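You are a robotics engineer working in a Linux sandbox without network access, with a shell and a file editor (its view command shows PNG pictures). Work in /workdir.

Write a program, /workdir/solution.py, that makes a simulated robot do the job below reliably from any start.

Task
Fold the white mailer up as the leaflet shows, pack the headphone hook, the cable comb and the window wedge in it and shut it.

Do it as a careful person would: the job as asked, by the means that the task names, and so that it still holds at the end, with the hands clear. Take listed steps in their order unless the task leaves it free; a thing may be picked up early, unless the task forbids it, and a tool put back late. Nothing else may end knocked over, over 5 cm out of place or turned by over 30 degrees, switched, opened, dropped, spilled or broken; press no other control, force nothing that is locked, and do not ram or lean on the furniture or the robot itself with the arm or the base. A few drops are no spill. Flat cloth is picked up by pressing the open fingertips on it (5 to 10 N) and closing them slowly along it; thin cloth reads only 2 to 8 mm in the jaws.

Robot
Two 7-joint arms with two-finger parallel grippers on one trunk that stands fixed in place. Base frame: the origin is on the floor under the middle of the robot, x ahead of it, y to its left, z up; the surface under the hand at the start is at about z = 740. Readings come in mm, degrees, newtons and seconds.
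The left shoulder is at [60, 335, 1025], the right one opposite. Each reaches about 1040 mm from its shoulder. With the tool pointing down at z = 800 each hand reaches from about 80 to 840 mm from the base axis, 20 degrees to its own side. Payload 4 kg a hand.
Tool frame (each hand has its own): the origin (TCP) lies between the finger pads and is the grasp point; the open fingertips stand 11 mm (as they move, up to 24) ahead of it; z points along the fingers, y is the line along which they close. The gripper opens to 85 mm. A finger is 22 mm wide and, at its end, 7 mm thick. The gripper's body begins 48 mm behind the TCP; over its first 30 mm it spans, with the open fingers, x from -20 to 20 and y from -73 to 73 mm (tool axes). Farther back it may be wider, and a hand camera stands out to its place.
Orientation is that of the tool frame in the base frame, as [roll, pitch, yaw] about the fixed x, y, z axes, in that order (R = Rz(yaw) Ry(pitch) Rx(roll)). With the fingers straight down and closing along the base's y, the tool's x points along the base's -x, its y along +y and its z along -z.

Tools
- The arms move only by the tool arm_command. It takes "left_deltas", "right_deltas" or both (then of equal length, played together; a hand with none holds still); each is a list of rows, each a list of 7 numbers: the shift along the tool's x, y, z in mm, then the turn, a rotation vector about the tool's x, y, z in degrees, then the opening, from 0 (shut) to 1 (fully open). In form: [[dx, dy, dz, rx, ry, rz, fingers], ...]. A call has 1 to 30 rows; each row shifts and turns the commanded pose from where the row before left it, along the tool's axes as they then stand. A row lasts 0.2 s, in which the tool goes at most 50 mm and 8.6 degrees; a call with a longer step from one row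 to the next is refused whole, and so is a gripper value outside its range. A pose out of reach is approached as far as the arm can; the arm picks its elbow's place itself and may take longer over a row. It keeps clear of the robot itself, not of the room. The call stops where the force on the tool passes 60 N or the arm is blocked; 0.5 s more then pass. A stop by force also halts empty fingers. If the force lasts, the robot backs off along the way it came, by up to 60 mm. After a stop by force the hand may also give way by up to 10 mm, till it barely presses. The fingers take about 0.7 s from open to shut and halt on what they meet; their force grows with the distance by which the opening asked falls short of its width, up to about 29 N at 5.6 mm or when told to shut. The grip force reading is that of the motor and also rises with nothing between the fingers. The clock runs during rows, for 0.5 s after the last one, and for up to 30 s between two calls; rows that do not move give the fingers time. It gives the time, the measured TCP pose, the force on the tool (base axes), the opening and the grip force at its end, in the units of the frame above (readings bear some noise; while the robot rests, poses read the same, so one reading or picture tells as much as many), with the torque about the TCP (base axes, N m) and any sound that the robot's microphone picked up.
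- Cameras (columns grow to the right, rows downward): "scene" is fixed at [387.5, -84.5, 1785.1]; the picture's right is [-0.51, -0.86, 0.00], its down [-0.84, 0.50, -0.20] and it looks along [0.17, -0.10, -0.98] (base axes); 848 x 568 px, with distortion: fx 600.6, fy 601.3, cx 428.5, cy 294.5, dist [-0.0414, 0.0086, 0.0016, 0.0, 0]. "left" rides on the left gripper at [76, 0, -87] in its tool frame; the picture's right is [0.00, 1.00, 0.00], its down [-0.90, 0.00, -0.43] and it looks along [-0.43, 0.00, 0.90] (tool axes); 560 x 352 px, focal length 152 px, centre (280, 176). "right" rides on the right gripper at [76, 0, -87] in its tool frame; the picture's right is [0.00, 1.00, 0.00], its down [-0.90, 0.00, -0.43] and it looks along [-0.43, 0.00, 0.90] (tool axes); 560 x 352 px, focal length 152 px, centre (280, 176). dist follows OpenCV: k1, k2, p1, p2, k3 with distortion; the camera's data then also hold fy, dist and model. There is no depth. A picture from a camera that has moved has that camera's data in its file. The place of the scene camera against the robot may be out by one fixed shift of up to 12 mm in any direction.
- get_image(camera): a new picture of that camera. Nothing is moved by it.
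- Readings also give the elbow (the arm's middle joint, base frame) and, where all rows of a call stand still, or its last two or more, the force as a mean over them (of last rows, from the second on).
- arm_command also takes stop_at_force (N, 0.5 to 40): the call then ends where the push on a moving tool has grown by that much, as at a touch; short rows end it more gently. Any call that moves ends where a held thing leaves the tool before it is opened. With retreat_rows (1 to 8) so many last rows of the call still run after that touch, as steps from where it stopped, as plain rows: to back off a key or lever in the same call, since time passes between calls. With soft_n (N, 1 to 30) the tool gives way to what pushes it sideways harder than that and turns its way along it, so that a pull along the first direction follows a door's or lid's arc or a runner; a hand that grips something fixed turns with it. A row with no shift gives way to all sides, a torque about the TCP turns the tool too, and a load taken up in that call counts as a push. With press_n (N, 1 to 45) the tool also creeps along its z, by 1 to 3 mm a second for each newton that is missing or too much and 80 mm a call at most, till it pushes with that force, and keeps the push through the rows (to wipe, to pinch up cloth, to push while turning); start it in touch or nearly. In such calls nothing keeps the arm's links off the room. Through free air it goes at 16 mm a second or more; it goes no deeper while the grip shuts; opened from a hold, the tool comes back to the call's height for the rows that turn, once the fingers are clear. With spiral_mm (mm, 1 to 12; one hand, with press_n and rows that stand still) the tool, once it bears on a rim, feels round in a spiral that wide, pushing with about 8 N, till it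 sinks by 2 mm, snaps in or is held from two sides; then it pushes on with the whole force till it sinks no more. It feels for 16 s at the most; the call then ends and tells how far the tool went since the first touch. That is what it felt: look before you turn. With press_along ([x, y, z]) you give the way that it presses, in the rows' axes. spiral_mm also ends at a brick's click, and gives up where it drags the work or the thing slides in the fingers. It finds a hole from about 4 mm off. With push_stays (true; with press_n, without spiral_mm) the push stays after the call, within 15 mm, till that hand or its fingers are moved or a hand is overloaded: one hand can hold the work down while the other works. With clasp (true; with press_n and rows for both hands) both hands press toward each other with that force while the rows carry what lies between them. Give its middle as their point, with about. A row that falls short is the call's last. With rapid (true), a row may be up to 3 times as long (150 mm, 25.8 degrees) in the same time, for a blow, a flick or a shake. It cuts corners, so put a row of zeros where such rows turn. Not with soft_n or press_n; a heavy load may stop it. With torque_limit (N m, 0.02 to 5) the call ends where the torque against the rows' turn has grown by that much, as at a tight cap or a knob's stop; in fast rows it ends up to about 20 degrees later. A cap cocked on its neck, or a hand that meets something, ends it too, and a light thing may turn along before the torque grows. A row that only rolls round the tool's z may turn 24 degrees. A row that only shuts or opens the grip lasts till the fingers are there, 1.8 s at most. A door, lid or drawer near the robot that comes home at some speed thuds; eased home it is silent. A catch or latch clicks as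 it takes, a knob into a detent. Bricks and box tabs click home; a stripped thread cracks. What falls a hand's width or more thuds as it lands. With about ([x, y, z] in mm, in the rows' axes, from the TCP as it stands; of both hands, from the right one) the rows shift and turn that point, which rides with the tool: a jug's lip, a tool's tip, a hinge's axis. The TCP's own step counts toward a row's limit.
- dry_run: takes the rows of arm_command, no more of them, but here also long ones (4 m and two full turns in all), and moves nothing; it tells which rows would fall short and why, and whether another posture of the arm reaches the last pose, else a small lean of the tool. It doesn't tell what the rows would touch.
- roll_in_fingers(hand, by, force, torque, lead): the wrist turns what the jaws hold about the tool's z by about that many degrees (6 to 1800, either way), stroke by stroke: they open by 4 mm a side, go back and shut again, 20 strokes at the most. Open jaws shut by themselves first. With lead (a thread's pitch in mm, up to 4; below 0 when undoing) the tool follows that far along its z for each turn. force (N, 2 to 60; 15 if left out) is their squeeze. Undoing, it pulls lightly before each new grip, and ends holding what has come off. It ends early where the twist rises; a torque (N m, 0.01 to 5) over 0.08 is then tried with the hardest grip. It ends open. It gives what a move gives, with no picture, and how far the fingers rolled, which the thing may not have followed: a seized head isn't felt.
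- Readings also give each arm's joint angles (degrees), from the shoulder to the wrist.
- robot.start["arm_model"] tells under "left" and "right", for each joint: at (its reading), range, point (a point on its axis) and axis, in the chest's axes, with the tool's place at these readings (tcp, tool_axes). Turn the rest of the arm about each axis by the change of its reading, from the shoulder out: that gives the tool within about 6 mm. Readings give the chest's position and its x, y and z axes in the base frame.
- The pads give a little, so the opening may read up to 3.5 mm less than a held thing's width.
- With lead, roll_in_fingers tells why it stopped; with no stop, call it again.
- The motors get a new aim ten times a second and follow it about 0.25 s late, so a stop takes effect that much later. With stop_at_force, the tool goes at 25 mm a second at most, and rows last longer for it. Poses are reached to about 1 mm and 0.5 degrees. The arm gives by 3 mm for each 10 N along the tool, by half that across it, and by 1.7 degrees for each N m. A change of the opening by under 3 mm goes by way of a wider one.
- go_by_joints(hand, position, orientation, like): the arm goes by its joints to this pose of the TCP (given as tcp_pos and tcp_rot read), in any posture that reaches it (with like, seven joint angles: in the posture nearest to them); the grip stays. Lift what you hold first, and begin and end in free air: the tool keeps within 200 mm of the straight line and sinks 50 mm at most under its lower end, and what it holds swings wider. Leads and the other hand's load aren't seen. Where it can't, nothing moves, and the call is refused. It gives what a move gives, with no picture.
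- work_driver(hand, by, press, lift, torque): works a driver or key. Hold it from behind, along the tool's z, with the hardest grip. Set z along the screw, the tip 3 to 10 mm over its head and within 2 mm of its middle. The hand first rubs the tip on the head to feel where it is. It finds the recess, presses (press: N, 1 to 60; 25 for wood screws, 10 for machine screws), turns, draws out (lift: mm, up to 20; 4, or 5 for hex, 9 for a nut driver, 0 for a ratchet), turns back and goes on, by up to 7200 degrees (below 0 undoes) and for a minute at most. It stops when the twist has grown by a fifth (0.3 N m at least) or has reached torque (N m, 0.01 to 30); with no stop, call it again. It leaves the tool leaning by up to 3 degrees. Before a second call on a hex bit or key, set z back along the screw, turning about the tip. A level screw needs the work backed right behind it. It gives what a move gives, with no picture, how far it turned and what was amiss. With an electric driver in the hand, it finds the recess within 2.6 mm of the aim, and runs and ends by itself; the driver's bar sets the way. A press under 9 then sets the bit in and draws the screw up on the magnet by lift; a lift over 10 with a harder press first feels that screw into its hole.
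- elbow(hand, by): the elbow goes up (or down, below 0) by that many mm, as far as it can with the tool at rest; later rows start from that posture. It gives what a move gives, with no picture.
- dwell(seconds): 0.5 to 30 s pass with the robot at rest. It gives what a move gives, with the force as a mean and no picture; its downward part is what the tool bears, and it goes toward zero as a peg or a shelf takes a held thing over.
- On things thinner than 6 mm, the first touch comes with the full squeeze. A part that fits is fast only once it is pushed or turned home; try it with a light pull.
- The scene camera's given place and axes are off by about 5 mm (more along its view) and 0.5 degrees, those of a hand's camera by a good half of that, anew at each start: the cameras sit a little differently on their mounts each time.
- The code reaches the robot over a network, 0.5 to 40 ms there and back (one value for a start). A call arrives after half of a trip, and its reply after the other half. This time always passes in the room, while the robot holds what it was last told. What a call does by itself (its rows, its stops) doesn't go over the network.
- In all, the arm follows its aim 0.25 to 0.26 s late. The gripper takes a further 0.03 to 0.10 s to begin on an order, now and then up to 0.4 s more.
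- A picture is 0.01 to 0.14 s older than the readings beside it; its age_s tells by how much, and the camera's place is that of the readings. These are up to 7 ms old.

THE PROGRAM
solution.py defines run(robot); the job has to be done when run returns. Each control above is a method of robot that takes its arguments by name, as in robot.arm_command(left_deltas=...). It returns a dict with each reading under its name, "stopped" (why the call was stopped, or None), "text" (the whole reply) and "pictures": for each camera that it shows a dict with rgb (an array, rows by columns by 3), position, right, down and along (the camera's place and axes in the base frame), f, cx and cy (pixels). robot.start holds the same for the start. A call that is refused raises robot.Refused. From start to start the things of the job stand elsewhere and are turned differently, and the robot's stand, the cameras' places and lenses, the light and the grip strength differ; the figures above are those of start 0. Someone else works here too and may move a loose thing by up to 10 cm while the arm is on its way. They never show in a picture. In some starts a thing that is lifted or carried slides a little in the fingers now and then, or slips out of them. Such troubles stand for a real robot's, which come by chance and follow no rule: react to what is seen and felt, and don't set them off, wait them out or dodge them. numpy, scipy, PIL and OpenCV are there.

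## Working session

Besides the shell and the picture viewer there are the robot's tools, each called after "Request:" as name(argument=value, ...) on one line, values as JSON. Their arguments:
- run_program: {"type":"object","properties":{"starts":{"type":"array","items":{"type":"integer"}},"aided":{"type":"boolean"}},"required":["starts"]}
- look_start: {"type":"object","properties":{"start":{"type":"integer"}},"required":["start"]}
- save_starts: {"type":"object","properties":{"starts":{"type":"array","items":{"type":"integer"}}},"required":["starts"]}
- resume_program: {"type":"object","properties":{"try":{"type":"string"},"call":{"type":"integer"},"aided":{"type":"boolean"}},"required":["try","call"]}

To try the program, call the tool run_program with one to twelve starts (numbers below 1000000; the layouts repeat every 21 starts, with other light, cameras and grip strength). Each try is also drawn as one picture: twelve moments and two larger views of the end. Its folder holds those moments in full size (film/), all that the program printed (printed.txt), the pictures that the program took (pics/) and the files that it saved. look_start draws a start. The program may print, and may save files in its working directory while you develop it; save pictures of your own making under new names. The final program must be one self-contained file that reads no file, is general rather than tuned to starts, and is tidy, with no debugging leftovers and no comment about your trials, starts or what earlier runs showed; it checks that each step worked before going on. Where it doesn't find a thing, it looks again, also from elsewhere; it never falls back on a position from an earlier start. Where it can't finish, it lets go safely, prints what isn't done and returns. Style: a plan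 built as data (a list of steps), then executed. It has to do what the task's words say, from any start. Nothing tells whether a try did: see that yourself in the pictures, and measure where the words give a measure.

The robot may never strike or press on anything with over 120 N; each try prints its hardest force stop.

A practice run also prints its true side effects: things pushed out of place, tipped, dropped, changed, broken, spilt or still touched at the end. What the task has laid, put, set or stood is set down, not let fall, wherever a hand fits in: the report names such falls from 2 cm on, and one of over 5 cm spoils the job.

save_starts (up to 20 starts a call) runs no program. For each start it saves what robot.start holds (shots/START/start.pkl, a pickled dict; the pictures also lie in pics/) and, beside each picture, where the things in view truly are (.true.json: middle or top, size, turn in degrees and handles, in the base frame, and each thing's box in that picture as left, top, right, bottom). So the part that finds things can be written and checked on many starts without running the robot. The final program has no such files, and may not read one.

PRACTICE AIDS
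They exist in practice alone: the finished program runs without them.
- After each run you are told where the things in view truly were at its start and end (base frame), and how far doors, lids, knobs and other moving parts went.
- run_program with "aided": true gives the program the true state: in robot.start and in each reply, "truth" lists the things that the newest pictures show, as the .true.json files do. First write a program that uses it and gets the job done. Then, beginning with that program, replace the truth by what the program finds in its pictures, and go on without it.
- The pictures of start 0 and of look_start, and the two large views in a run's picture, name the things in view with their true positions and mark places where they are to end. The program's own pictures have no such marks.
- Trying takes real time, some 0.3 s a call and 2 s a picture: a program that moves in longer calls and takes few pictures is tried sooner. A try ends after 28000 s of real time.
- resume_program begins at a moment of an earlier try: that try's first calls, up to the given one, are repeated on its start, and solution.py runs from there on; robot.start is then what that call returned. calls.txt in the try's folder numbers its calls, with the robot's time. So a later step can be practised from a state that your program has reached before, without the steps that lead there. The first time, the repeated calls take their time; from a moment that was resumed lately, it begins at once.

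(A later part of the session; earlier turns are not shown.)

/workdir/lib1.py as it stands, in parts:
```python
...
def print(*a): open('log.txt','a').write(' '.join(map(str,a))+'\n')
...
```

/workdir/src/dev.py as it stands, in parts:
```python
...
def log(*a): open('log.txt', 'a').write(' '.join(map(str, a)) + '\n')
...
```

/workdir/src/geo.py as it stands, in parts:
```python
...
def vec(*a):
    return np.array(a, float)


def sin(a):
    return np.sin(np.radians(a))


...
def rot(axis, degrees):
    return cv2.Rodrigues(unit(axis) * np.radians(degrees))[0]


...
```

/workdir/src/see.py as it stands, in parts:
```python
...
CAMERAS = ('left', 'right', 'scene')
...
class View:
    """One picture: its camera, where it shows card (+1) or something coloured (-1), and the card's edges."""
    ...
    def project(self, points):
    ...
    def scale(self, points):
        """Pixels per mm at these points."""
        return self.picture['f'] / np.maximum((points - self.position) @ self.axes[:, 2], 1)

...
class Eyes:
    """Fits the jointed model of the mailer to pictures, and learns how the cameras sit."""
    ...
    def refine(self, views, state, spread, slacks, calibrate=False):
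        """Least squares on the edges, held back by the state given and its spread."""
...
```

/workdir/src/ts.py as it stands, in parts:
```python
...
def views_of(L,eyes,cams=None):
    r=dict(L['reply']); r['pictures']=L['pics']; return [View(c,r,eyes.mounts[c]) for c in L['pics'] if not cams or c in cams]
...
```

```bash
cd /workdir; cat src/see.py; cat src/ts.py; cat src/fake.py; cat lg.sh; cat tmp/sheet.py
```

```text
# ---------------------------------------------------------------- seeing the mailer
CAMERAS = ('left', 'right', 'scene')
SHOULDERS = {'left': vec(60, 335, 1025), 'right': vec(60, -335, 1025)}
CREASES = list(PANELS)[1:]
WORTH = vec(1, -0.25, -1.5)
SLOTS = [np.array([(u - 2, v - 12), (u - 2, v + 12), (u + 2, v + 12), (u + 2, v - 12)]) for u in (-86.4, 86.4) for v in (-30, 30)]


def pixel(image, at):
    """The image's values at these (column, row); 0 outside it."""
    x, y = np.moveaxis(np.rint(np.clip(at, -1, 2000)).astype(int), -1, 0)
    inside = (x >= 0) & (y >= 0) & (x < image.shape[1]) & (y < image.shape[0])
    return np.where(inside, image[y * inside, x * inside], 0)


def along_outline(outline, spacing):
    """Points along a polygon, each with its outward normal."""
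    sense = np.sign(cv2.contourArea(outline.astype(np.float32), True))
    for a, b in zip(outline, np.roll(outline, -1, 0)):
        count, way = max(1, round(np.linalg.norm(b - a) / spacing)), unit(b - a)
        for share in (np.arange(count) + 0.5) / count:
            yield *(a + share * (b - a)), sense * way[1], -sense * way[0]


class Blank:
    """The flat blank as a map of its panels, with points on their rims and on their faces."""

    def __init__(self):
        self.map = np.zeros((1200, 1200), np.uint8)
        rim = [(0, u, v, -a, -b) for slot in SLOTS for u, v, a, b in along_outline(slot, 3)]
        in_slots = len(rim)
        for index, (*_, outline) in enumerate(PANELS.values()):
            cv2.fillPoly(self.map, [np.rint(outline * 2 + 600).astype(np.int32)], index + 1)
            rim += [(index, *point) for point in along_outline(outline, 5)]
        rim = np.array(rim)
        slot = np.arange(len(rim)) < in_slots
        self.panel, self.rim, self.out = rim[:, 0].astype(int), rim[:, 1:3], rim[:, 3:]
        self.cut = (self.panel_at(self.rim + 0.9 * self.out) < 0) | slot
        grid = np.mgrid[-224:225:14.0, -112:286:14.0].reshape(2, -1).T
        self.face = grid[np.min([self.panel_at(grid + way) for way in ((3, 3), (3, -3), (-3, 3), (-3, -3))], 0) >= 0]
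        self.face_panel = self.panel_at(self.face)

    def panel_at(self, points):
        return pixel(self.map, points * 2 + 600).astype(int) - 1


BLANK = Blank()


class View:
    """One picture: its camera, where it shows card (+1) or something coloured (-1), and the card's edges."""

    def __init__(self, name, reply, mount):
        self.name, self.picture = name, reply['pictures'][name]
        self.place(mount)
        self.rgb = self.picture['rgb']
        hsv = cv2.cvtColor(cv2.GaussianBlur(self.rgb, (0, 0), 0.6), cv2.COLOR_RGB2HSV)
        black = cv2.morphologyEx(np.uint8(hsv[..., 2] < 52), cv2.MORPH_OPEN, np.ones((7, 7), np.uint8))
        robot = cv2.dilate(black, np.ones((7, 7), np.uint8))
        for hand in SHOULDERS.keys() - {name}:
            self.paint_arm(robot, hand, reply)
        self.free = robot == 0
        pale, coloured = (hsv[..., 1] < 62) & (hsv[..., 2] > 60), (hsv[..., 1] > 90) & (hsv[..., 2] > 45)
        self.card = (pale.astype(np.int8) - coloured) * self.free
        self.edges, self.normals, self.edge_map = self.find_edges(pale)

    def place(self, mount):
        """`mount` is the shift and the turn, in its own axes, by which the camera sits off its given place."""
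        axes = np.array([self.picture[key] for key in ('right', 'down', 'along')], float).T
        self.position = vec(*self.picture['position']) + axes @ mount[:3]
        self.axes = axes @ cv2.Rodrigues(np.radians(mount[3:]))[0]

    def project(self, points):
        p = (points - self.position) @ self.axes
        depth = np.maximum(p[..., 2], 1e-3)
        x, y = p[..., 0] / depth, p[..., 1] / depth
        if 'dist' in self.picture:
            k1, k2, p1, p2, k3 = self.picture['dist']
            r2 = np.minimum(x * x + y * y, 2)
            k = 1 + r2 * (k1 + r2 * (k2 + r2 * k3))
            x, y = x * k + 2 * p1 * x * y + p2 * (r2 + 2 * x * x), y * k + p1 * (r2 + 2 * y * y) + 2 * p2 * x * y
        f = self.picture['f']
        return np.stack([self.picture['cx'] - 0.5 + f * x, self.picture['cy'] - 0.5 + self.picture.get('fy', f) * y], -1)

    def scale(self, points):
        """Pixels per mm at these points."""
        return self.picture['f'] / np.maximum((points - self.position) @ self.axes[:, 2], 1)

    def paint_arm(self, mask, hand, reply):
        tcp, elbow = vec(*reply[hand + '_tcp_pos']), vec(*reply[hand + '_elbow'])
        x, _, z = Rot.from_euler('xyz', reply[hand + '_tcp_rot'], degrees=True).as_matrix().T
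        joints = [(*SHOULDERS[hand], 60), (*elbow, 58), (*tcp - 310 * z, 52), (*tcp - 150 * z, 64),
                  (*tcp - 100 * z + 76 * x, 26), (*tcp - 80 * z, 44)]
        for *ball, radius in np.vstack([np.linspace(a, b, 14) for a, b in zip(joints, joints[1:])]):
            if (ball - self.position) @ self.axes[:, 2] > 60:
                cv2.circle(mask, np.rint(self.project(ball)).astype(int), int(radius * self.scale(ball)), 1, -1)

    def find_edges(self, pale):
        """Where something pale ends against something darker or browner, which way it faces there, and a map of these."""
        white = cv2.GaussianBlur(np.float32(self.rgb @ vec(-0.7, 0, 1.5)), (0, 0), 0.8)
        dx, dy = cv2.Sobel(white, -1, 1, 0), cv2.Sobel(white, -1, 0, 1)
        steep = np.hypot(dx, dy)
        y, x = np.nonzero(cv2.Canny(np.int16(dx), np.int16(dy), 28, 44, L2gradient=True) * self.free)
        at, out = np.stack([x, y], 1), -np.stack([dx[y, x], dy[y, x]], 1) / steep[y, x, None]
        a, b, c = (map_coordinates(steep, (at + step * out).T[::-1], order=1, mode='nearest') for step in (-1, 0, 1))
        at = at + out * np.clip((a - c) / np.minimum(2 * (a - 2 * b + c), -1e-3), -0.7, 0.7)[:, None]
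        keep = (pixel(pale, at - 2 * out) | pixel(pale, at - 3.5 * out)) > 0
        numbers = np.zeros(pale.shape, int)
        for shift in (1, 0):
            numbers[y[keep], np.maximum(x[keep] - shift, 0)] = np.nonzero(keep)[0]
        out[0] = 0
        return at, out, numbers


def panel_frames(state, height):
    """Axes and origins of all panels in the base frame. A state is x, y, heading and the angles of the creases."""
    R, t = map(np.array, zip(*placements(dict(zip(CREASES, state[3:]))).values()))
    turn = rot(Z, state[2])
    return turn @ R, t @ turn.T + vec(*state[:2], height)


def placed(frames, panel, flat):
    return np.einsum('nij,nj->ni', frames[0][panel], flat) + frames[1][panel]


def first_card(frames, eye, points):
    """How far before each point (mm; below 0 behind it) the line of sight first meets card."""
    eyes, rays = np.einsum('pi,pij->pj', eye - frames[1], frames[0]), (points - eye) @ frames[0]
    share = (CARD / 2 - eyes[:, 2:]) / (rays[..., 2] + 1e-9)
    hit = BLANK.panel_at(eyes[:, None, :2] + share[..., None] * rays[..., :2]) == np.arange(len(eyes))[:, None]
    return (1 - np.where(hit & (share > 0), share, 99).min(0)) * np.linalg.norm(points - eye, axis=1)


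def rim_in_sight(view, frames, panels=None):
    """The rim points that should show as edges: their panel, flat place, pixel, facing and pixels per mm."""
    which = np.isin(BLANK.panel, panels) if panels else np.ones(len(BLANK.panel), bool)
    panel, rim, out = BLANK.panel[which], BLANK.rim[which], BLANK.out[which]
    eye = np.einsum('pi,pij->pj', view.position - frames[1], frames[0])[panel]
    flat, out = np.c_[rim, np.where(eye[:, 2] > CARD / 2, CARD, 0)], np.c_[out, 0 * panel]
    points, sight = placed(frames, panel, flat), eye - flat
    at, sight = view.project(points), sight / np.linalg.norm(sight, axis=1)[:, None]
    keep = pixel(view.free, at) > 0
    cut, panel, flat, out, points, sight, at = (a[keep] for a in (BLANK.cut[which], panel, flat, out, points, sight, at))
    inner, along = placed(frames, panel, flat - 1.5 * out), placed(frames, panel, flat + out[:, [1, 0, 2]] * (1, -1, 0))
    way, inward = view.project(along) - at, view.project(inner) - at
    facing = way[:, ::-1] * (1, -1) / (np.linalg.norm(way, axis=1)[:, None] + 1e-9)
    facing *= -np.sign(np.sum(facing * inward, 1))[:, None]
    scale = view.scale(points)
    beyond = points + np.c_[facing, 0 * scale] @ view.axes.T * (2.5 + 1 / scale)[:, None]
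    cut_shows = cut & ((np.sum(sight * out, 1) * CARD * scale > 0.6) | (panel == 0))
    keep = (first_card(frames, view.position, inner) < 2) & (cut_shows | (first_card(frames, view.position, beyond) < -3000))
    return panel[keep], flat[keep], at[keep], facing[keep], scale[keep]


def match_edges(view, at, facing, reach):
    """For each rim point how well the nearest like edge across it fits within `reach` pixels (0 to 1), and that edge."""
    steps = np.linspace(-1, 1, 2 * int(min(reach.max(initial=1), 20) / 0.7) + 3) * np.minimum(reach, 20)[:, None]
    index = pixel(view.edge_map, at[:, None] + steps[..., None] * facing[:, None])
    miss = np.einsum('nki,ni->nk', view.edges[index] - at[:, None], facing) / reach[:, None]
    fit = np.clip(1 - miss ** 2, 0, 1) ** 2 * (np.einsum('nki,ni->nk', view.normals[index], facing) > 0.88)
    best = np.arange(len(at)), fit.argmax(1)
    return fit[best], view.edges[index[best]]


def evidence(views, frames, slack, panels=None):
    """Rim points that are found and that are missed within `slack` mm, and face points that lie on something coloured."""
    which = np.isin(BLANK.face_panel, panels) if panels else slice(None)
    face = placed(frames, BLANK.face_panel[which], np.c_[BLANK.face, np.full(len(BLANK.face), CARD / 2)][which])
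    total = np.zeros(3)
    for view in views:
        _, _, at, facing, scale = rim_in_sight(view, frames, panels)
        fit, edge = match_edges(view, at, facing, 1 + slack * scale)
        cells = np.floor(edge / np.clip(5 * view.scale(frames[1][0]), 3, 8)) @ (1, 1000)
        best_first = np.argsort(-fit)
        once = best_first[np.unique(cells[best_first], return_index=True)[1]]
        total += (fit * np.sqrt(scale))[once].sum(), (1 - fit) @ np.sqrt(scale), (pixel(view.card, view.project(face)) < 0).sum()
    return total


def branch(name):
    """The indices of a panel and of all that hang on it."""
    return [list(PANELS).index(name), *(i for child, (parent, *_) in PANELS.items() if parent == name for i in branch(child))]


class Eyes:
    """Fits the jointed model of the mailer to pictures, and learns how the cameras sit."""

    def __init__(self, height):
        self.height, self.mounts = height, {name: np.zeros(6) for name in CAMERAS}

    def refine(self, views, state, spread, slacks, calibrate=False):
        """Least squares on the edges, held back by the state given and its spread."""
        prior, size = np.array(state, float), len(state)
        if calibrate:
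            prior = np.r_[prior, np.zeros(18)]
            spread = np.r_[spread, np.tile([3, 3, 3, 0.4, 0.4, 0.4], 2), 10, 10, 10, 0.6, 0.6, 0.6]
        x = np.r_[state, *self.mounts.values()][:len(prior)]

        def misses(x, matches):
            frames = panel_frames(x[:size], self.height)
            if calibrate:
                self.mounts = dict(zip(CAMERAS, x[size:].reshape(3, 6)))
                for view in views:
                    view.place(self.mounts[view.name])
            return np.concatenate([weight * np.sum((view.project(placed(frames, panel, flat)) - edge) * facing, 1)
                                   for view, panel, flat, edge, facing, weight in matches] + [(x - prior) / spread])

        for slack in slacks:
            frames, matches = panel_frames(x[:size], self.height), []
            for view in views:
                panel, flat, at, facing, scale = rim_in_sight(view, frames)
                fit, edge = match_edges(view, at, facing, 1 + slack * scale)
                weight = np.sqrt(fit) / (1.0 + (1.0 + slack / 2) * scale)
                matches.append((view, *(a[fit > 0] for a in (panel, flat, edge, facing, weight))))
            now = misses(x, matches)
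            slope = np.array([misses(x + 0.05 * way, matches) - now for way in np.eye(len(x))]).T / 0.05
            x = x - np.linalg.lstsq(slope, now, rcond=None)[0]
            misses(x, [])
        return x[:size]

    def try_angles(self, views, state, name, limits):
        """The state with the angle at which this panel, with what hangs on it, best explains the pictures."""
        index, panels = 3 + CREASES.index(name), branch(name)
        step = {'back': 2, 'lid': 3}.get(name, 6)
        states = [np.r_[state[:index], angle, state[index + 1:]] for angle in span(*limits, step)]
        return max(states, key=lambda s: evidence(views, panel_frames(s, self.height), 6, panels) @ WORTH)

    def try_places(self, views, state, reach, step, turn):
        """The state at the place and heading, of those near it, where the mailer best covers what is pale."""
        frames = panel_frames(np.r_[0, 0, 0, state[3:]], 0)
        face = placed(frames, BLANK.face_panel, np.c_[BLANK.face, 0 * BLANK.face_panel])[::4]
        ring = placed(frames, BLANK.panel, np.c_[BLANK.rim + 12 * BLANK.out, 0 * BLANK.panel])[::4]
        shifts = np.array([(x, y, 0) for x in span(-reach, reach, step) for y in span(-reach, reach, step)]) + vec(*state[:2], self.height)
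        headings = state[2] + span(-turn, turn, step / 3)
        scores = np.zeros((len(headings), len(shifts)))
        for view in views:
            eye = rot(Z, -state[2]) @ (view.position - vec(*state[:2], self.height))
            points = np.vstack([face, ring[first_card(frames, eye, ring) < -3000]])
            for score, heading in zip(scores, headings):
                card = pixel(view.card, view.project(points @ rot(Z, heading).T + shifts[:, None]))
                on, round_it = card[:, :len(face)], card[:, len(face):]
                score += np.sum(on - 2 * (on < 0), 1) - np.sum(round_it, 1)
        heading, shift = np.unravel_index(scores.argmax(), scores.shape)
        return np.r_[shifts[shift, :2], headings[heading], state[3:]]

    def quality(self, views, state):
        found, missed, astray = evidence(views, panel_frames(state, self.height), 2.5)
        return found / (found + missed + 2 * astray + 10)

    def follow(self, views, expected, limits):
        """The state near the expected one that the pictures show. `limits` has the range of each crease that has moved."""
        spread = np.r_[10, 10, 3, [6 if name in limits else 1.5 for name in CREASES]]

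        def worth(state):
            return evidence(views, panel_frames(state, self.height), 3) @ WORTH - abs(state - expected)[3:].sum() / 5

        def fitted(state):
            state = self.refine(views, state, spread, (12, 9, 6, 4, 3, 2))
            for name in sorted(limits, key=CREASES.index):
                other = self.try_angles(views, state, name, limits[name])
                if abs(other - state).max() > 4:
                    state = max(state, self.refine(views, other, spread, (8, 5, 3, 2)), key=worth)
            return state

        state = fitted(expected)
        for reach, step, turn in ((15, 5, 8), (120, 12, 36)):
            if self.quality(views, state) < 0.5:
                state = max(state, fitted(self.try_places(views, expected, reach, step, turn)), key=worth)
        return state
import os; os.environ['OMP_NUM_THREADS']='1'; os.environ['OPENBLAS_NUM_THREADS']='1'
import pickle,json,glob,time,sys
exec(open('/workdir/src/geo.py').read()); exec(open('/workdir/src/see.py').read())
np.set_printoptions(precision=1,suppress=True,linewidth=200); cv2.setNumThreads(1)
def views_of(L,eyes,cams=None):
    r=dict(L['reply']); r['pictures']=L['pics']; return [View(c,r,eyes.mounts[c]) for c in L['pics'] if not cams or c in cams]
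def draw(views,state,eyes,k=1):
    fr=panel_frames(state,eyes.height); ims=[]
    for v in views:
        im=v.rgb.copy(); im[~v.free]=im[~v.free]//2+np.uint8([0,0,90]); im=cv2.resize(im,None,fx=k,fy=k,interpolation=cv2.INTER_CUBIC)
        _,_,at,fc,sc=rim_in_sight(v,fr); fit,_=match_edges(v,at,fc,1+2.5*sc)
        for a,f in zip(at,fit): cv2.circle(im,np.rint((a+.5)*k-.5).astype(int),1,(0,255,0) if f>.3 else (255,0,0),-1)
        if v.name=='scene':
            c=np.rint(v.project(vec(*state[:2],800))*k).astype(int); x0=np.clip(c[0]-140*k,0,568*k); y0=np.clip(c[1]-100*k,0,392*k); im=cv2.resize(im[y0:y0+176*k,x0:x0+280*k],(560*k,352*k))
        ims.append(im)
    return np.hstack(ims)[...,::-1]
"""offline stand-in: runs solution.py's motions on the arm model; reports reach, joint margins, hand/arm clearance"""
import sys,json,pickle,importlib.util,os
from kin import *
import coll
from scipy.spatial import cKDTree
spec=importlib.util.spec_from_file_location('sol',os.environ.get('SOL','/workdir/solution.py')); sol=importlib.util.module_from_spec(spec); spec.loader.exec_module(sol)
def segd(a,b,c,d):
    P=np.linspace(a,b,12); Q=np.linspace(c,d,12); return np.linalg.norm(P[:,None]-Q[None],axis=-1).min()
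class Fake:
    Refused=Exception
    def __init__(s,i,hands=False):
        s.start=pickle.load(open(f'/workdir/shots/{i}/start.pkl','rb')); s.k={h:Kin(s.start,h) for h in sol.HANDS}; th={}
        for c in ['scene','left','right']:
            for t in json.load(open(f'/workdir/shots/{i}/pics/000_{c}.true.json'))['things']: th[t['name']]=t
        s.start['truth']=list(th.values()); s.c={h:list(s.k[h].fk(s.k[h].q)[:2])+[85.] for h in s.k}; s.t=0; s.rep={}; s.hands=hands
        s.start.update(s.reply())
    def reply(s,stopped=None):
        r=dict(stopped=stopped,text=stopped or '',time_s=s.t)
        for h,(p,R,g) in s.c.items():
            r.update({h+'_tcp_pos':list(p),h+'_tcp_rot':list(Rot.from_matrix(R).as_euler('xyz',degrees=True)),h+'_gripper_width':g,h+'_contact_force':[0,0,0],h+'_joint angles':list(s.k[h].q),h+'_grasp_force':0,h+'_torque':[0,0,0]})
        return r
    def note(s,key,val,info=''):
        f=sys._getframe(1)
        while f.f_back and f.f_back.f_code.co_name!='run': f=f.f_back
        d=s.rep.setdefault(f.f_code.co_name,{})
        if key not in d or val<d[key][0]: d[key]=(val,f'{info}@{f.f_lineno}')
    def arm_command(s,**kw):
        rows={h:kw[h+'_deltas'] for h in s.k if kw.get(h+'_deltas')}; n=len(next(iter(rows.values()))); stop=None
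        if 'stop_at_force' in kw: n=max(1,int(n*.55)); stop='stopped in row: as much'
        for i in range(n):
            for h in rows:
                r=rows[h][i]; p,R,g=s.c[h]; p=p+R@r[:3]; R=R@Rot.from_rotvec(r[3:6],degrees=True).as_matrix(); s.c[h]=[p,R,r[6]*85]
                e=s.k[h].go(p,R); m=s.k[h].margin()
                s.note('short',-(e[0]+e[1]*3),h[0]); s.note('joint',m.min(),f'{h[0]}{m.argmin()+1}')
            if i%3==0 or i==n-1:
                PL,PR=[s.k[h].fk(s.k[h].q)[2] for h in ('left','right')]
                s.note('arms',min(segd(PL[a],PL[a+2],PR[b],PR[b+2]) for a in (1,3) for b in (1,3))-100)
                s.note('low',min(PL[3,2],PL[5,2],PR[3,2],PR[5,2])-740-50)
                if 0:
                    C=[coll.hand(p+R[:,2]*tip_ahead(g),R,g)[0][::3] for p,R,g in s.c.values()]
                    s.note('hands',cKDTree(C[0]).query(C[1],distance_upper_bound=60)[0].min())
        s.t+=n*.2+.5
        return s.reply(stop)
    def dry_run(s,**kw): return dict(text='')
    def dwell(s,seconds): s.t+=seconds; return s.reply()
    def go_by_joints(s,hand,position,orientation,like):
        k=s.k[hand]; k.q=np.array(like,float); R=Rot.from_euler('xyz',orientation,degrees=True).as_matrix(); k.go(np.array(position),R,60); s.c[hand][:2]=np.array(position),R; return s.reply()
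def look(b,label='',expect={},*a,**k): b.angles.update(expect)
sol.Bench.look=look; sol.Bench.peek=lambda *a:None
_move=sol.Bench.move
def move(b,paths,**o):
    f=b.robot.r
    if f.hands:
        fr=sys._getframe(1)
        while fr.f_code.co_name in('travel','push','hold_down'): fr=fr.f_back
        rows=b.arms.cut_into_rows({b.hands[k]:v for k,v in paths.items()},15); best=(99,''); pl=sol.placements(b.angles); hb=(99,''); n=len(next(iter(rows.values())))
        for i in range(n):
            C={}
            for h in sol.HANDS:
                p,R,g=rows[h][i] if h in rows else b.arms.aim[h]
                P,L=coll.hand(b.axes.T@(p+R[:,2]*tip_ahead(g)-b.origin),b.axes.T@R,g); C[h]=P,L=P[::2],L[::2]
                if h in rows and o.get('free') and i>=min(2,n-1):
                    for nm in sol.PANELS:
                        d=coll.panel_dist(P[P[:,2]<250],nm,pl) if (P[:,2]<250).any() else np.array([99]); j=d.argmin()
                        if d[j]<best[0]: best=(d[j],f'{h[0]}:{L[P[:,2]<250][j]}/{nm} {i}/{n}')
            d,j=cKDTree(C['left'][0]).query(C['right'][0],distance_upper_bound=40); k=d.argmin()
            if d[k]<hb[0]: hb=(d[k],f"{C['left'][1][j[k]]}-{C['right'][1][k]} {i}/{n}")
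        if best[0]<5 or hb[0]<18: print(f'   {fr.f_code.co_name}@{fr.f_lineno}',f'card {best[0]:.0f} {best[1]}' if best[0]<5 else '',f'HANDS {hb[0]:.0f} {hb[1]}' if hb[0]<18 else '')
    return _move(b,paths,**o)
sol.Bench.move=move
def log(*a):
    if 'Traceback' in str(a) or 'Error' in str(a): print(*a)
sol.log=log
def one(i):
    f=Fake(i,hands=i==9 and 'C' in os.environ); sol.run(f); o=f'{i} t={f.t:.0f} '
    lim=dict(short=-1,joint=6,arms=20,hands=25,low=40)
    for fn,d in f.rep.items():
        x=[f'{k}={v:.0f}({w})' for k,(v,w) in d.items() if v<lim[k]]
        if x: o+=f' [{fn}: '+' '.join(x)+']'
    return o
if __name__=='__main__':
    from multiprocessing import Pool
    for o in Pool(2).imap(one,[int(a) for a in sys.argv[1:]] or range(21)): print(o,flush=True)
#!/bin/bash
# lg.sh run from to [width]
awk -v a=$2 -v b=$3 '($1+0>=a && $1+0<=b) || /GiveUp:|Error/' runs/$1/log.txt | sed -E 's/\.[0-9]( |\])/\1/g; s/\[ /[/g; s/\. / /g; s/\.\]/]/g; s/\.0,/,/g; s/ t=[0-9]+//; s/ \([0-9]+s\)//; s/ ?\?[a-zA-Z,]*$//' | cut -c1-${4:-200}
import sys,pickle,cv2,numpy as np
# sheet.py run:n ... -> tmp/o.png (2 columns of pairs)
rows=[]
for a in sys.argv[1:]:
    r,n=a.split(':'); d=pickle.load(open(f'/workdir/runs/{r}/look{int(n):03d}.pkl','rb'))
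    im=np.hstack([cv2.resize(d['pics'][c]['rgb'],(476,299),interpolation=cv2.INTER_AREA) for c in list(d['pics'])[:2]])[...,::-1].copy()
    cv2.putText(im,f"{a} {d['label']}",(5,20),0,.6,(0,255,255),2); rows.append(im)
if len(rows)%2: rows.append(rows[0]*0)
cv2.imwrite('/workdir/tmp/o.png',np.vstack([np.hstack(rows[i:i+2]) for i in range(0,len(rows),2)]))
```

```bash
cd /workdir; python3 - <<'E'
import json,collections
c=collections.Counter()
for i in range(21):
    for t in json.load(open(f'shots/{i}/pics/000_scene.true.json'))['things']:
        if not t['name'].startswith('white mailer '): c[t['name']]+=1
print(c)
print([t for t in json.load(open(f'shots/9/pics/000_scene.true.json'))['things'] if 'wedge' in t['name']])
E
ls runs/046_start9 runs/046_start5 | tr '\n' ' '; grep -h LOOK runs/046_start9/log.txt | cut -c1-60 | tail -12; cat tmp/t_cal.py; cat tmp/t_trk.py
```

```text
Counter({'white mailer': 21, 'headphone hook': 21, 'cable comb': 21, 'window wedge': 21})
[{'name': 'window wedge', 'centre': [635.0, -130.0, 748.0], 'size': [70.0, 32.0, 16.0], 'yaw': 28.0, 'tilt': 0, 'foot_top_z': [740.0, 756.0], 'box': [497, 269, 518, 317]}]
runs/046_start5: calls.txt film film.png find263.pkl find287.pkl find311.pkl fit018.pkl fit035.pkl fit046.pkl fit053.pkl fit075.pkl fit086.pkl fit093.pkl fit101.pkl fit119.pkl fit128.pkl fit146.pkl fit155.pkl fit168.pkl fit176.pkl fit198.pkl fit205.pkl fit224.pkl fit230.pkl fit257.pkl fit262.pkl fit286.pkl fit310.pkl fit334.pkl fit341.pkl fit355.pkl fit365.pkl fit373.pkl fit383.pkl fit407.pkl fit411.pkl log.txt look005.pkl look009.pkl look013.pkl look018.pkl look027.pkl look030.pkl look035.pkl look041.pkl look046.pkl look053.pkl look057.pkl look062.pkl look067.pkl look070.pkl look075.pkl look081.pkl look086.pkl look093.pkl look101.pkl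 look106.pkl look113.pkl look119.pkl look128.pkl look133.pkl look140.pkl look146.pkl look155.pkl look168.pkl look176.pkl look186.pkl look189.pkl look193.pkl look198.pkl look205.pkl look210.pkl look213.pkl look216.pkl look224.pkl look230.pkl look235.pkl look238.pkl look241.pkl look244.pkl look247.pkl look257.pkl look262.pkl look267.pkl look270.pkl look276.pkl look286.pkl look291.pkl look294.pkl look300.pkl look310.pkl look315.pkl look318.pkl look324.pkl look334.pkl look341.pkl look346.pkl look350.pkl look355.pkl look361.pkl look365.pkl look373.pkl look379.pkl look383.pkl look389.pkl look392.pkl look395.pkl look398.pkl look402.pkl look407.pkl look411.pkl pics printed.txt solution.py  runs/046_start9: calls.txt film film.png find260.pkl fit017.pkl fit034.pkl fit045.pkl fit052.pkl fit074.pkl fit085.pkl fit092.pkl fit100.pkl fit118.pkl fit127.pkl fit145.pkl fit154.pkl fit167.pkl fit175.pkl fit197.pkl fit204.pkl fit223.pkl fit229.pkl fit254.pkl fit259.pkl log.txt look004.pkl look008.pkl look012.pkl look017.pkl look026.pkl look029.pkl look034.pkl look040.pkl look045.pkl look052.pkl look056.pkl look061.pkl look066.pkl look069.pkl look074.pkl look080.pkl look085.pkl look092.pkl look100.pkl look105.pkl look112.pkl look118.pkl look127.pkl look132.pkl look139.pkl look145.pkl look154.pkl look167.pkl look175.pkl look185.pkl look188.pkl look192.pkl look197.pkl look204.pkl look209.pkl look212.pkl look215.pkl look223.pkl look229.pkl look234.pkl look237.pkl look240.pkl look243.pkl look246.pkl look254.pkl look259.pkl look264.pkl look267.pkl pics printed.txt solution.py 215 LOOK down F=89 B=84 feL=90 beL=87 oL=46 feR=90 beR=90 oR
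223 LOOK latched F=89 B=84 feL=90 beL=87 oL=46 feR=90 beR=90
229 LOOK side held F=89 B=84 L=-2 feR=90 beR=90 oR=90 tR=90 
234 LOOK up again B=84 oL=90 tL=7 iL=6 feR=90 beR=90 oR=90 t
237 LOOK bent feL=90 oL=90 tL=38 iL=13 feR=90 beR=90 oR=90 t
240 LOOK opened feL=90 beL=90 oL=90 tL=38 iL=10 feR=90 beR=9
243 LOOK half down feL=90 beL=89 oL=90 tL=91 iL=43 feR=90 be
246 LOOK down feL=90 beL=89 oL=89 tL=84 iL=82 feR=90 beR=90 
254 LOOK latched feL=90 beL=90 oL=90 tL=90 iL=90 feR=90 beR=
259 LOOK walls done feL=90 beL=90 oL=90 tL=90 iL=90 feR=90 b
264 LOOK above B=84 L=4 beL=90 oL=90 tL=90 iL=90 beR=90 oR=9
267 LOOK near B=84 L=4 feL=90 oL=90 tL=90 iL=90 beR=90 oR=90
exec(open('/workdir/src/ts.py').read())
res={}
for r in sorted(glob.glob('/workdir/runs/046*')):
    Ls=[pickle.load(open(f,'rb')) for f in sorted(glob.glob(r+'/look*.pkl'))[:3]]; e=Eyes(740.)
    m=Ls[0]['truth']['white mailer']; T=vec(*m['centre'][:2],m['yaw'])
    vs=[v for L in Ls for v in views_of(L,e)]
    s=e.refine(vs,np.r_[T+(3,-3,1),np.zeros(16)],np.r_[20,20,5,np.full(16,.01)],(12,8,5,3,2,1.5,1.5),True)
    print(r[-7:],s[:3]-T,f'q={e.quality(vs,s):.2f}',*[np.round(v,1) for v in e.mounts.values()])
    fr=panel_frames(s,740.)
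    for v in vs:
        if v.name=='scene': continue
        p,fl,at,fc,sc=rim_in_sight(v,fr); fit,ed=match_edges(v,at,fc,1+3*sc)
        for a,f,d,k,ok in zip(p,fl,np.sum((ed-at)*fc,1)/sc,sc,fit):
            if k>.45: res.setdefault((a,round(f[0],1),round(f[1],1)),[]).append(d if ok>0 else np.nan)
import warnings; warnings.simplefilter('ignore')
im=np.full((860,1900,3),255,np.uint8); k=4
tab={}
for (a,u,v),d in res.items():
    tab.setdefault((list(PANELS)[a].replace(' L',' R'),abs(u),v),[]).extend(d)
last=None
for (n,u,v),d in sorted(tab.items(),key=lambda x:x[0]):
    if len(d)>=4 and (abs(np.nanmedian(d))>.7 or np.mean(np.isnan(d))>.5):
        if n!=last: print('\n'+n,end=': '); last=n
        print(f'({u:.0f},{v:.0f}){np.nanmedian(d):+.1f}',end=' ')
print(); print(np.nanmedian(np.concatenate(list(tab.values()))))
exec(open('/workdir/src/ts.py').read())
TRUE = {'front wall': 'front', 'back wall': 'back', 'lid': 'lid', 'tuck flap': 'tuck'}
for _s in ('left', 'right'):
    for _a, _b in (('front ear', 'front ear'), ('back ear', 'back ear'), ('outer wall', 'outer'), ('wall top', 'top'), ('inner wall', 'inner'), ('lid wing', 'wing')):
        TRUE[f'{_s} {_a}'] = f'{_b} {_s[0].upper()}'
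def short(n): return ''.join(w[0] for w in n.split()) if ' ' in n else n[0].upper()
def one(r):
    fs=sorted(glob.glob(r+'/look*.pkl')); Ls=[pickle.load(open(f,'rb')) for f in fs]; e=Eyes(740.); out=[r[-11:]]
    m=Ls[0]['truth']['white mailer']; T=vec(*m['centre'][:2],m['yaw'])
    s=e.refine([v for L in Ls[:3] for v in views_of(L,e)],np.r_[T,np.zeros(16)],np.r_[20,20,5,np.full(16,.01)],(12,8,5,3,2,1.5,1.5),True)
    old={}; ts=[]
    for f,L in list(zip(fs,Ls))[3:]:
        if len(L['pics'])<3 or 'white mailer' not in L['truth']: continue
        pa,o,ax=L['prior']; t0=time.time(); vs=views_of(L,e)
        ch=[n for n in CREASES if abs(pa.get(n,0)-old.get(n,0))>.01]
        exp=np.r_[o[:2],np.degrees(np.arctan2(ax[1,0],ax[0,0])),[pa.get(n,0) if n in ch else s[3+i] for i,n in enumerate(CREASES)]]; old=L['angles']
        if L['label']=='dragged': exp=e.try_places(vs,e.try_places(vs,exp,120,20,50),24,8,10)
        mv={n:(min(s[3+CREASES.index(n)],pa[n])-10,min(100,max(s[3+CREASES.index(n)],pa[n])+10)) for n in ch if not(n=='front' and pa[n]==90) and not (L['label']=='latched')}
        if exp[4]>10: mv.setdefault('back',(exp[4]-24,min(96,exp[4]+24))); mv.setdefault('lid',(exp[5]-30,exp[5]+21))
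        if L['label']=='back lifted': mv['front']=(60,90)
        if L['label'] in('back lifted','back done'): mv.update({n:(-30,36) for n in ['wing L','wing R']})
        if L['label']=='back done': mv.update({n:(-36,0) for n in ['back ear L','back ear R']})
        s=e.follow(vs,exp,mv); q=e.quality(vs,s); ts.append(time.time()-t0)
        m=L['truth']['white mailer']; T=vec(*m['centre'][:2],m['yaw']); d=s[:3]-T
        bad=[f"{short(v)}={s[3+CREASES.index(v)]:.0f}/{L['truth']['white mailer '+k]['now']:.0f}" for k,v in TRUE.items() if 'white mailer '+k in L['truth'] and abs(s[3+CREASES.index(v)]-L['truth']['white mailer '+k]['now'])>(4 if v[:3] not in('top','inn') else 9)]
        if bad or abs(d).max()>1.3 or q<.6: out.append(f"{f[-7:-4]} {L['label']} {d} q={q:.2f} "+' '.join(bad))
        pickle.dump((e.mounts,s),open(f.replace('look','fit'),'wb'))
    out.append(f'n={len(ts)} t={np.mean(ts):.1f}'); return '\n'.join(out)
from multiprocessing import Pool
for o in Pool(2).imap(one,[r for a in sys.argv[1:] for r in sorted(glob.glob('/workdir/runs/'+a+'*'))]): print(o)
```

```bash
cd /workdir; cat > tmp/t_col.py <<'E'
exec(open('/workdir/src/ts.py').read())
tiles=[]
for i in range(21):
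    S=pickle.load(open(f'shots/{i}/start.pkl','rb'))
    for c in ('scene','right'):
        th={t['name']:t for t in json.load(open(f'shots/{i}/pics/000_{c}.true.json'))['things']}
        if 'window wedge' not in th: continue
        v=View(c,S,np.zeros(6)); p=np.rint(v.project(vec(*th['window wedge']['centre']))).astype(int)
        im=np.pad(v.rgb,((40,40),(40,40),(0,0)))[p[1]:p[1]+80,p[0]:p[0]+80]
        if im.shape[:2]!=(80,80): continue
        f=cv2.GaussianBlur(np.float32(im),(0,0),.7)+4; g=np.log(f[...,1]/f[...,0]); g-=np.median(g)
        m=np.uint8(np.clip(-g/.35,0,1)*255)
        tiles.append(np.hstack([im,np.dstack([m]*3)]))
while len(tiles)%6: tiles.append(tiles[0]*0)
cv2.imwrite('tmp/o.png',cv2.resize(np.vstack([np.hstack(tiles[i:i+6]) for i in range(0,len(tiles),6)])[...,::-1],None,fx=1.3,fy=1.3))
E
python3 tmp/t_col.py
```

```text
(no output)
```

View /workdir/tmp/o.png

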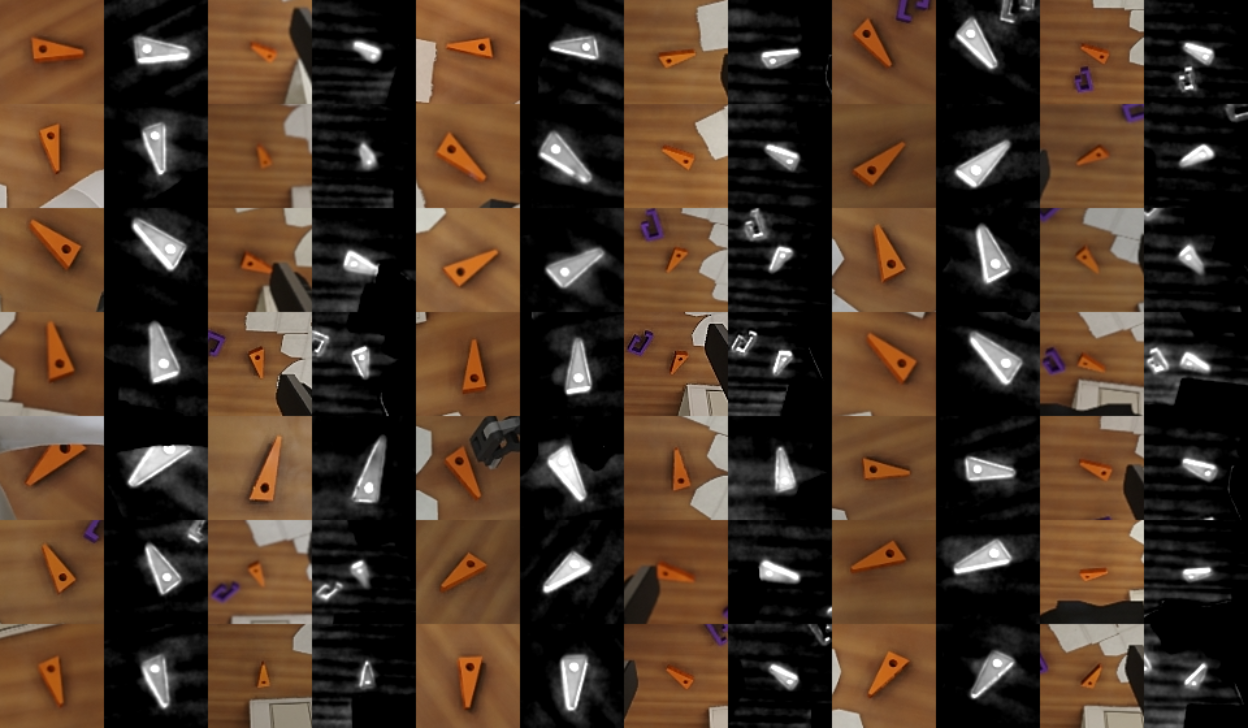

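```bash
cd /workdir; cat > src/things.py <<'E'


# ---------------------------------------------------------------- seeing the things to pack
THICK = 16.0
# name: its outline, lying flat; its axes have their origin in its middle
OUTLINES = {
    'headphone hook': [(-35, 20), (35, 20), (35, -20), (-10, -20), (-10, -4), (-3, -4), (-3, -12), (27, -12),
                       (27, 12), (-27, 12), (-27, 0), (-35, 0)],
    'cable comb': [(34, -13), (-34, -13)] + [(12.4 * tooth - 31 + x, y) for tooth in range(6)
                                             for x, y in ((-3, -3), (-3, 13), (3, 13), (3, -3))],
    'window wedge': [(-35, 16), (35, -11), (35, -16), (-35, -16)],
}


def likeness(view, name):
    """For each pixel how far it has the thing's colour, from -1 to 1; 0 where the robot is."""
    red, green, blue = np.moveaxis(np.log(cv2.GaussianBlur(np.float32(view.rgb), (0, 0), 0.6) + 6), -1, 0)
    if 'hook' in name:
        margin = np.minimum(blue - green - 0.2, red - green - 0.1) / 0.15
    elif 'comb' in name:
        margin = np.minimum(green - red - 0.12, green - blue - 0.15) / 0.1
    else:
        wood = np.median((red - green)[(view.card < 0) & (green > blue) & (red > green)])
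        margin = np.minimum(red - green - wood - 0.11, green - blue - 0.25) / 0.06
    return np.clip(margin, -1, 1) * view.free


def onto_table(eye, points, height):
    """Where the lines of sight through these points meet the table."""
    return eye[:2] + (points[..., :2] - eye[:2]) * (eye[2] - height) / (eye[2] - points[..., 2:])


def blobs(view, colour, height):
    """Places on the table where the picture has a patch of this colour of about a thing's size."""
    count, _, stats, middles = cv2.connectedComponentsWithStats(np.uint8(colour > 0.5))
    for (column, row), area in zip(middles[1:], stats[1:, cv2.CC_STAT_AREA]):
        ray = view.axes @ vec(column - view.picture['cx'], row - view.picture['cy'], view.picture['f'])
        if ray[2] < -0.25 * np.linalg.norm(ray):
            point = view.position + ray * (height + THICK / 2 - view.position[2]) / ray[2]
            if area > 20 and 200 < area / view.scale(point) ** 2 < 6000:
                yield area / view.scale(point), point


def corners(name, middle, axes):
    return np.array([[(x, y, z) for x, y in OUTLINES[name]] for z in (-THICK / 2, THICK / 2)]) @ axes.T + middle


def find_thing(views, name, height):
    """The middle and axes of a thing that lies at this height, on any of its sides, or None."""
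    colours = [likeness(view, name) for view in views]
    found = [blob for view, colour in zip(views, colours) for blob in blobs(view, colour, height)]
    for _, point in sorted(found, key=lambda blob: -blob[0])[:3]:
        corner = point[:2] - 90
        grid = np.dstack([*np.meshgrid(np.arange(180), np.arange(180)), np.zeros((180, 180))]) + vec(*corner, height)
        maps = [(view, cv2.remap(colour, np.float32(view.project(grid)), None, cv2.INTER_LINEAR))
                for view, colour in zip(views, colours) if view.scale(point) < 5]
        maps = [(view, image) for view, image in maps if (image > 0).sum() > 300]

        def pose(x, y, heading, roll):
            axes = rot(Z, heading) @ rot(U, roll)
            return vec(x, y, height - corners(name, 0, axes)[..., 2].min()), axes

        def overlap(guess):
            points, total = corners(name, *pose(*guess)), np.zeros(2)
            for view, image in maps:
                ends = np.rint((onto_table(view.position, points, height) - corner) * 8).astype(np.int32)
                shape = np.zeros(image.shape, np.uint8)
                for face in [*ends, *np.stack([*ends, *np.roll(ends, 1, 1)[::-1]], 1)]:
                    cv2.fillPoly(shape, [face], 1, shift=3)
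                total += vec(image[shape > 0].sum(), image[image > 0].sum()) * view.scale(point)
            return total[0] / (total[1] + 1e-9) - 0.05 * abs(sin(guess[3]))

        def climb(guess, steps):
            for step in steps:
                moves = [(*(sign * step * way * (1, 1, 2.5)), 0) for way in np.eye(3) for sign in (1, -1)]
                for _ in range(6):
                    guess, last = max([guess, *(guess + moves)], key=overlap), guess
                    if guess is last:
                        break
            return guess

        guesses = [vec(*point[:2], heading, roll) for heading in range(0, 360, 20) for roll in (0, 180, 90)]
        guesses = [climb(guess, (5, 2.5)) for guess in sorted(guesses, key=overlap)[-10:]]
        best = climb(max(guesses, key=overlap), (1.2, 0.6))
        if overlap(best) > 0.4:
            return (*pose(*best), overlap(best))
    return None
E
cat > tmp/t_it.py <<'E'
exec(open('/workdir/src/ts.py').read()); exec(open('/workdir/src/things.py').read())
def rep(res,t):
    if res is None: return 'NONE'
    m,ax,q=res; yaw=np.degrees(np.arctan2(ax[1,0],ax[0,0]))
    return f"{(m-t['centre'])[:2]} {(yaw-t['yaw']+180)%360-180:.0f} z{ax[2,2]:.0f} q{q:.2f}"
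def one(i):
    S=pickle.load(open(f'shots/{i}/start.pkl','rb')); e=Eyes(740.); t0=time.time()
    th={t['name']:t for c in CAMERAS for t in json.load(open(f'shots/{i}/pics/000_{c}.true.json'))['things']}
    vs=[View(c,S,np.zeros(6)) for c in CAMERAS]; m=th['white mailer']
    e.refine(vs,np.r_[m['centre'][:2],m['yaw'],np.zeros(16)],np.r_[20,20,5,np.full(16,.01)],(12,8,5,3,2,1.5,1.5),True); t0=time.time()
    return f'{i} '+' | '.join(rep(find_thing(vs,n,740.),th[n]) for n in OUTLINES)+f' {time.time()-t0:.1f}s'
from multiprocessing import Pool
for o in Pool(2).imap(one,range(21)): print(o)
E
python3 tmp/t_it.py
```

```text
0 [-2.1 -1.7] -0 z1 q0.88 | [ 35.6 538.1] -53 z-1 q0.46 | [-1.2 -4.5] 2 z1 q0.73 0.4s
1 [0.7 1.8] -0 z1 q0.92 | [158.  556.1] 40 z-1 q0.47 | [2.6 0.7] -3 z1 q0.78 0.5s
2 [ 1.7 -0.1] 0 z1 q0.91 | [ 2.8 -0.4] 1 z1 q0.88 | [0.6 1.7] 2 z1 q0.62 0.4s
3 [-0.1  0.9] 0 z1 q0.85 | [ 1.4 -2.5] 2 z1 q0.78 | [-7.7  9.3] -23 z-1 q0.68 0.4s
4 [-0.4 -0.7] -1 z1 q0.92 | [-1.6 -2.2] -1 z1 q0.81 | [-1.2 -3.6] -0 z1 q0.71 0.4s
5 [-0.4 -0.4] -2 z1 q0.89 | [-3.3  0.2] -178 z-1 q0.82 | [-0.1  0.8] -3 z1 q0.64 0.5s
6 [ 1.4 -2.4] 1 z1 q0.93 | [ 1.1 -0.5] -2 z-1 q0.85 | [ 0.3 -1.2] -3 z1 q0.51 0.5s
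7 [-1.7 -0.8] 1 z1 q0.91 | [-1.9 -0.1] -180 z-1 q0.89 | [-2.8 -1.6] 4 z1 q0.74 0.6s
8 [-0.2 -0.5] -2 z1 q0.91 | [ 1.3 -2.1] 2 z-1 q0.87 | [-2.1 -2.1] 6 z1 q0.73 0.4s
9 [-2.   0.6] 1 z1 q0.93 | [-1.6  1.1] 2 z1 q0.86 | [-2.7  0.3] 2 z1 q0.76 0.5s
10 [1.  0.9] 0 z1 q0.94 | [ 26.6 671. ] -21 z-1 q0.49 | [ 0.2 -0.9] -3 z1 q0.73 0.4s
11 [-3.9 -0.2] -1 z1 q0.91 | [-197.9  630.5] 17 z-1 q0.52 | [-6.6 -2.5] 5 z1 q0.68 0.4s
12 [1.7 0.5] 0 z1 q0.90 | [-0.2  0.4] 180 z-1 q0.88 | [ 4.8 13.3] -22 z-1 q0.63 0.4s
13 [-0.5  0.1] 1 z1 q0.92 | [0.6 0.3] -178 z-1 q0.84 | [-0.6 -0.9] -0 z1 q0.75 0.5s
14 [2.  1.2] 1 z1 q0.92 | [-268.2  670.3] 150 z-1 q0.45 | [-0.1  1.5] -2 z1 q0.77 0.4s
15 [-0.5  1. ] -1 z1 q0.89 | [ 61.8 611.1] 116 z1 q0.54 | [  4.8 -11.4] -20 z-1 q0.79 0.4s
16 [-3.5  0.7] 1 z1 q0.87 | [-1.8 -0.8] 180 z1 q0.82 | [-3.1  4.1] -2 z1 q0.78 0.4s
17 [2.5 1.6] 0 z1 q0.92 | [432.4 495.3] 56 z-1 q0.41 | [ 2.8 -0.3] -4 z1 q0.71 0.4s
18 [-1.   0.2] -1 z1 q0.91 | [233.6 570.4] -27 z1 q0.42 | [-2.6 12.8] -19 z-1 q0.72 0.4s
19 [ 1.5 -0.1] 1 z1 q0.93 | [ 1.8 -1.4] 2 z-1 q0.89 | [ 3.4 -0.3] 7 z1 q0.66 0.4s
20 [-2.4 -1.3] -0 z1 q0.93 | [199.4 581. ] -111 z-1 q0.45 | [-2.8 -1.2] -7 z1 q0.75 0.6s
```

```bash
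cd /workdir; cat > tmp/t_col.py <<'E'
exec(open('/workdir/src/ts.py').read()); exec(open('/workdir/src/things.py').read())
tiles=[]
def tile(v,name,t):
    col=likeness(v,name); c=vec(*t['centre']); corner=c[:2]-60
    grid=np.dstack([*np.meshgrid(np.arange(120),np.arange(120)),np.zeros((120,120))])+vec(*corner,740); m=np.float32(v.project(grid))
    a=cv2.remap(v.rgb,m,None,1); b=np.dstack([np.uint8(cv2.remap(col,m,None,1)*127+128)]*3)
    for e in onto_table(v.position,corners(name,c,rot(Z,t['yaw'])),740)-corner: cv2.polylines(b,[np.int32(np.rint(e))],True,(255,0,0))
    tiles.append(np.hstack([a,b]))
for i in (3,6,12,15):
    S=pickle.load(open(f'shots/{i}/start.pkl','rb')); e=Eyes(740.)
    th={t['name']:t for c in CAMERAS for t in json.load(open(f'shots/{i}/pics/000_{c}.true.json'))['things']}
    vs=[View(c,S,np.zeros(6)) for c in CAMERAS]; m=th['white mailer']
    e.refine(vs,np.r_[m['centre'][:2],m['yaw'],np.zeros(16)],np.r_[20,20,5,np.full(16,.01)],(12,8,5,3,2,1.5,1.5),True)
    for v in vs[1:]: tile(v,'window wedge',th['window wedge'])
for r,n,name,c in (('5',267,'window wedge','right'),('5',270,'window wedge','right'),('9',264,'window wedge','right'),('9',267,'window wedge','right'),('5',291,'cable comb','left'),('5',294,'cable comb','left'),('5',315,'headphone hook','right'),('5',318,'headphone hook','right')):
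    L=pickle.load(open(f'runs/046_start{r}/look{n}.pkl','rb')); e=Eyes(740.); e.mounts=pickle.load(open(f'runs/046_start{r}/fit0{"18" if r=="5" else "17"}.pkl','rb'))[0]
    tile(views_of(L,e,[c])[0],name,L['truth'][name])
cv2.imwrite('tmp/o.png',cv2.resize(np.vstack([np.hstack(tiles[i:i+4]) for i in range(0,len(tiles),4)])[...,::-1],None,fx=1.4,fy=1.4))
E
python3 tmp/t_col.py
```

```text
(no output)
```

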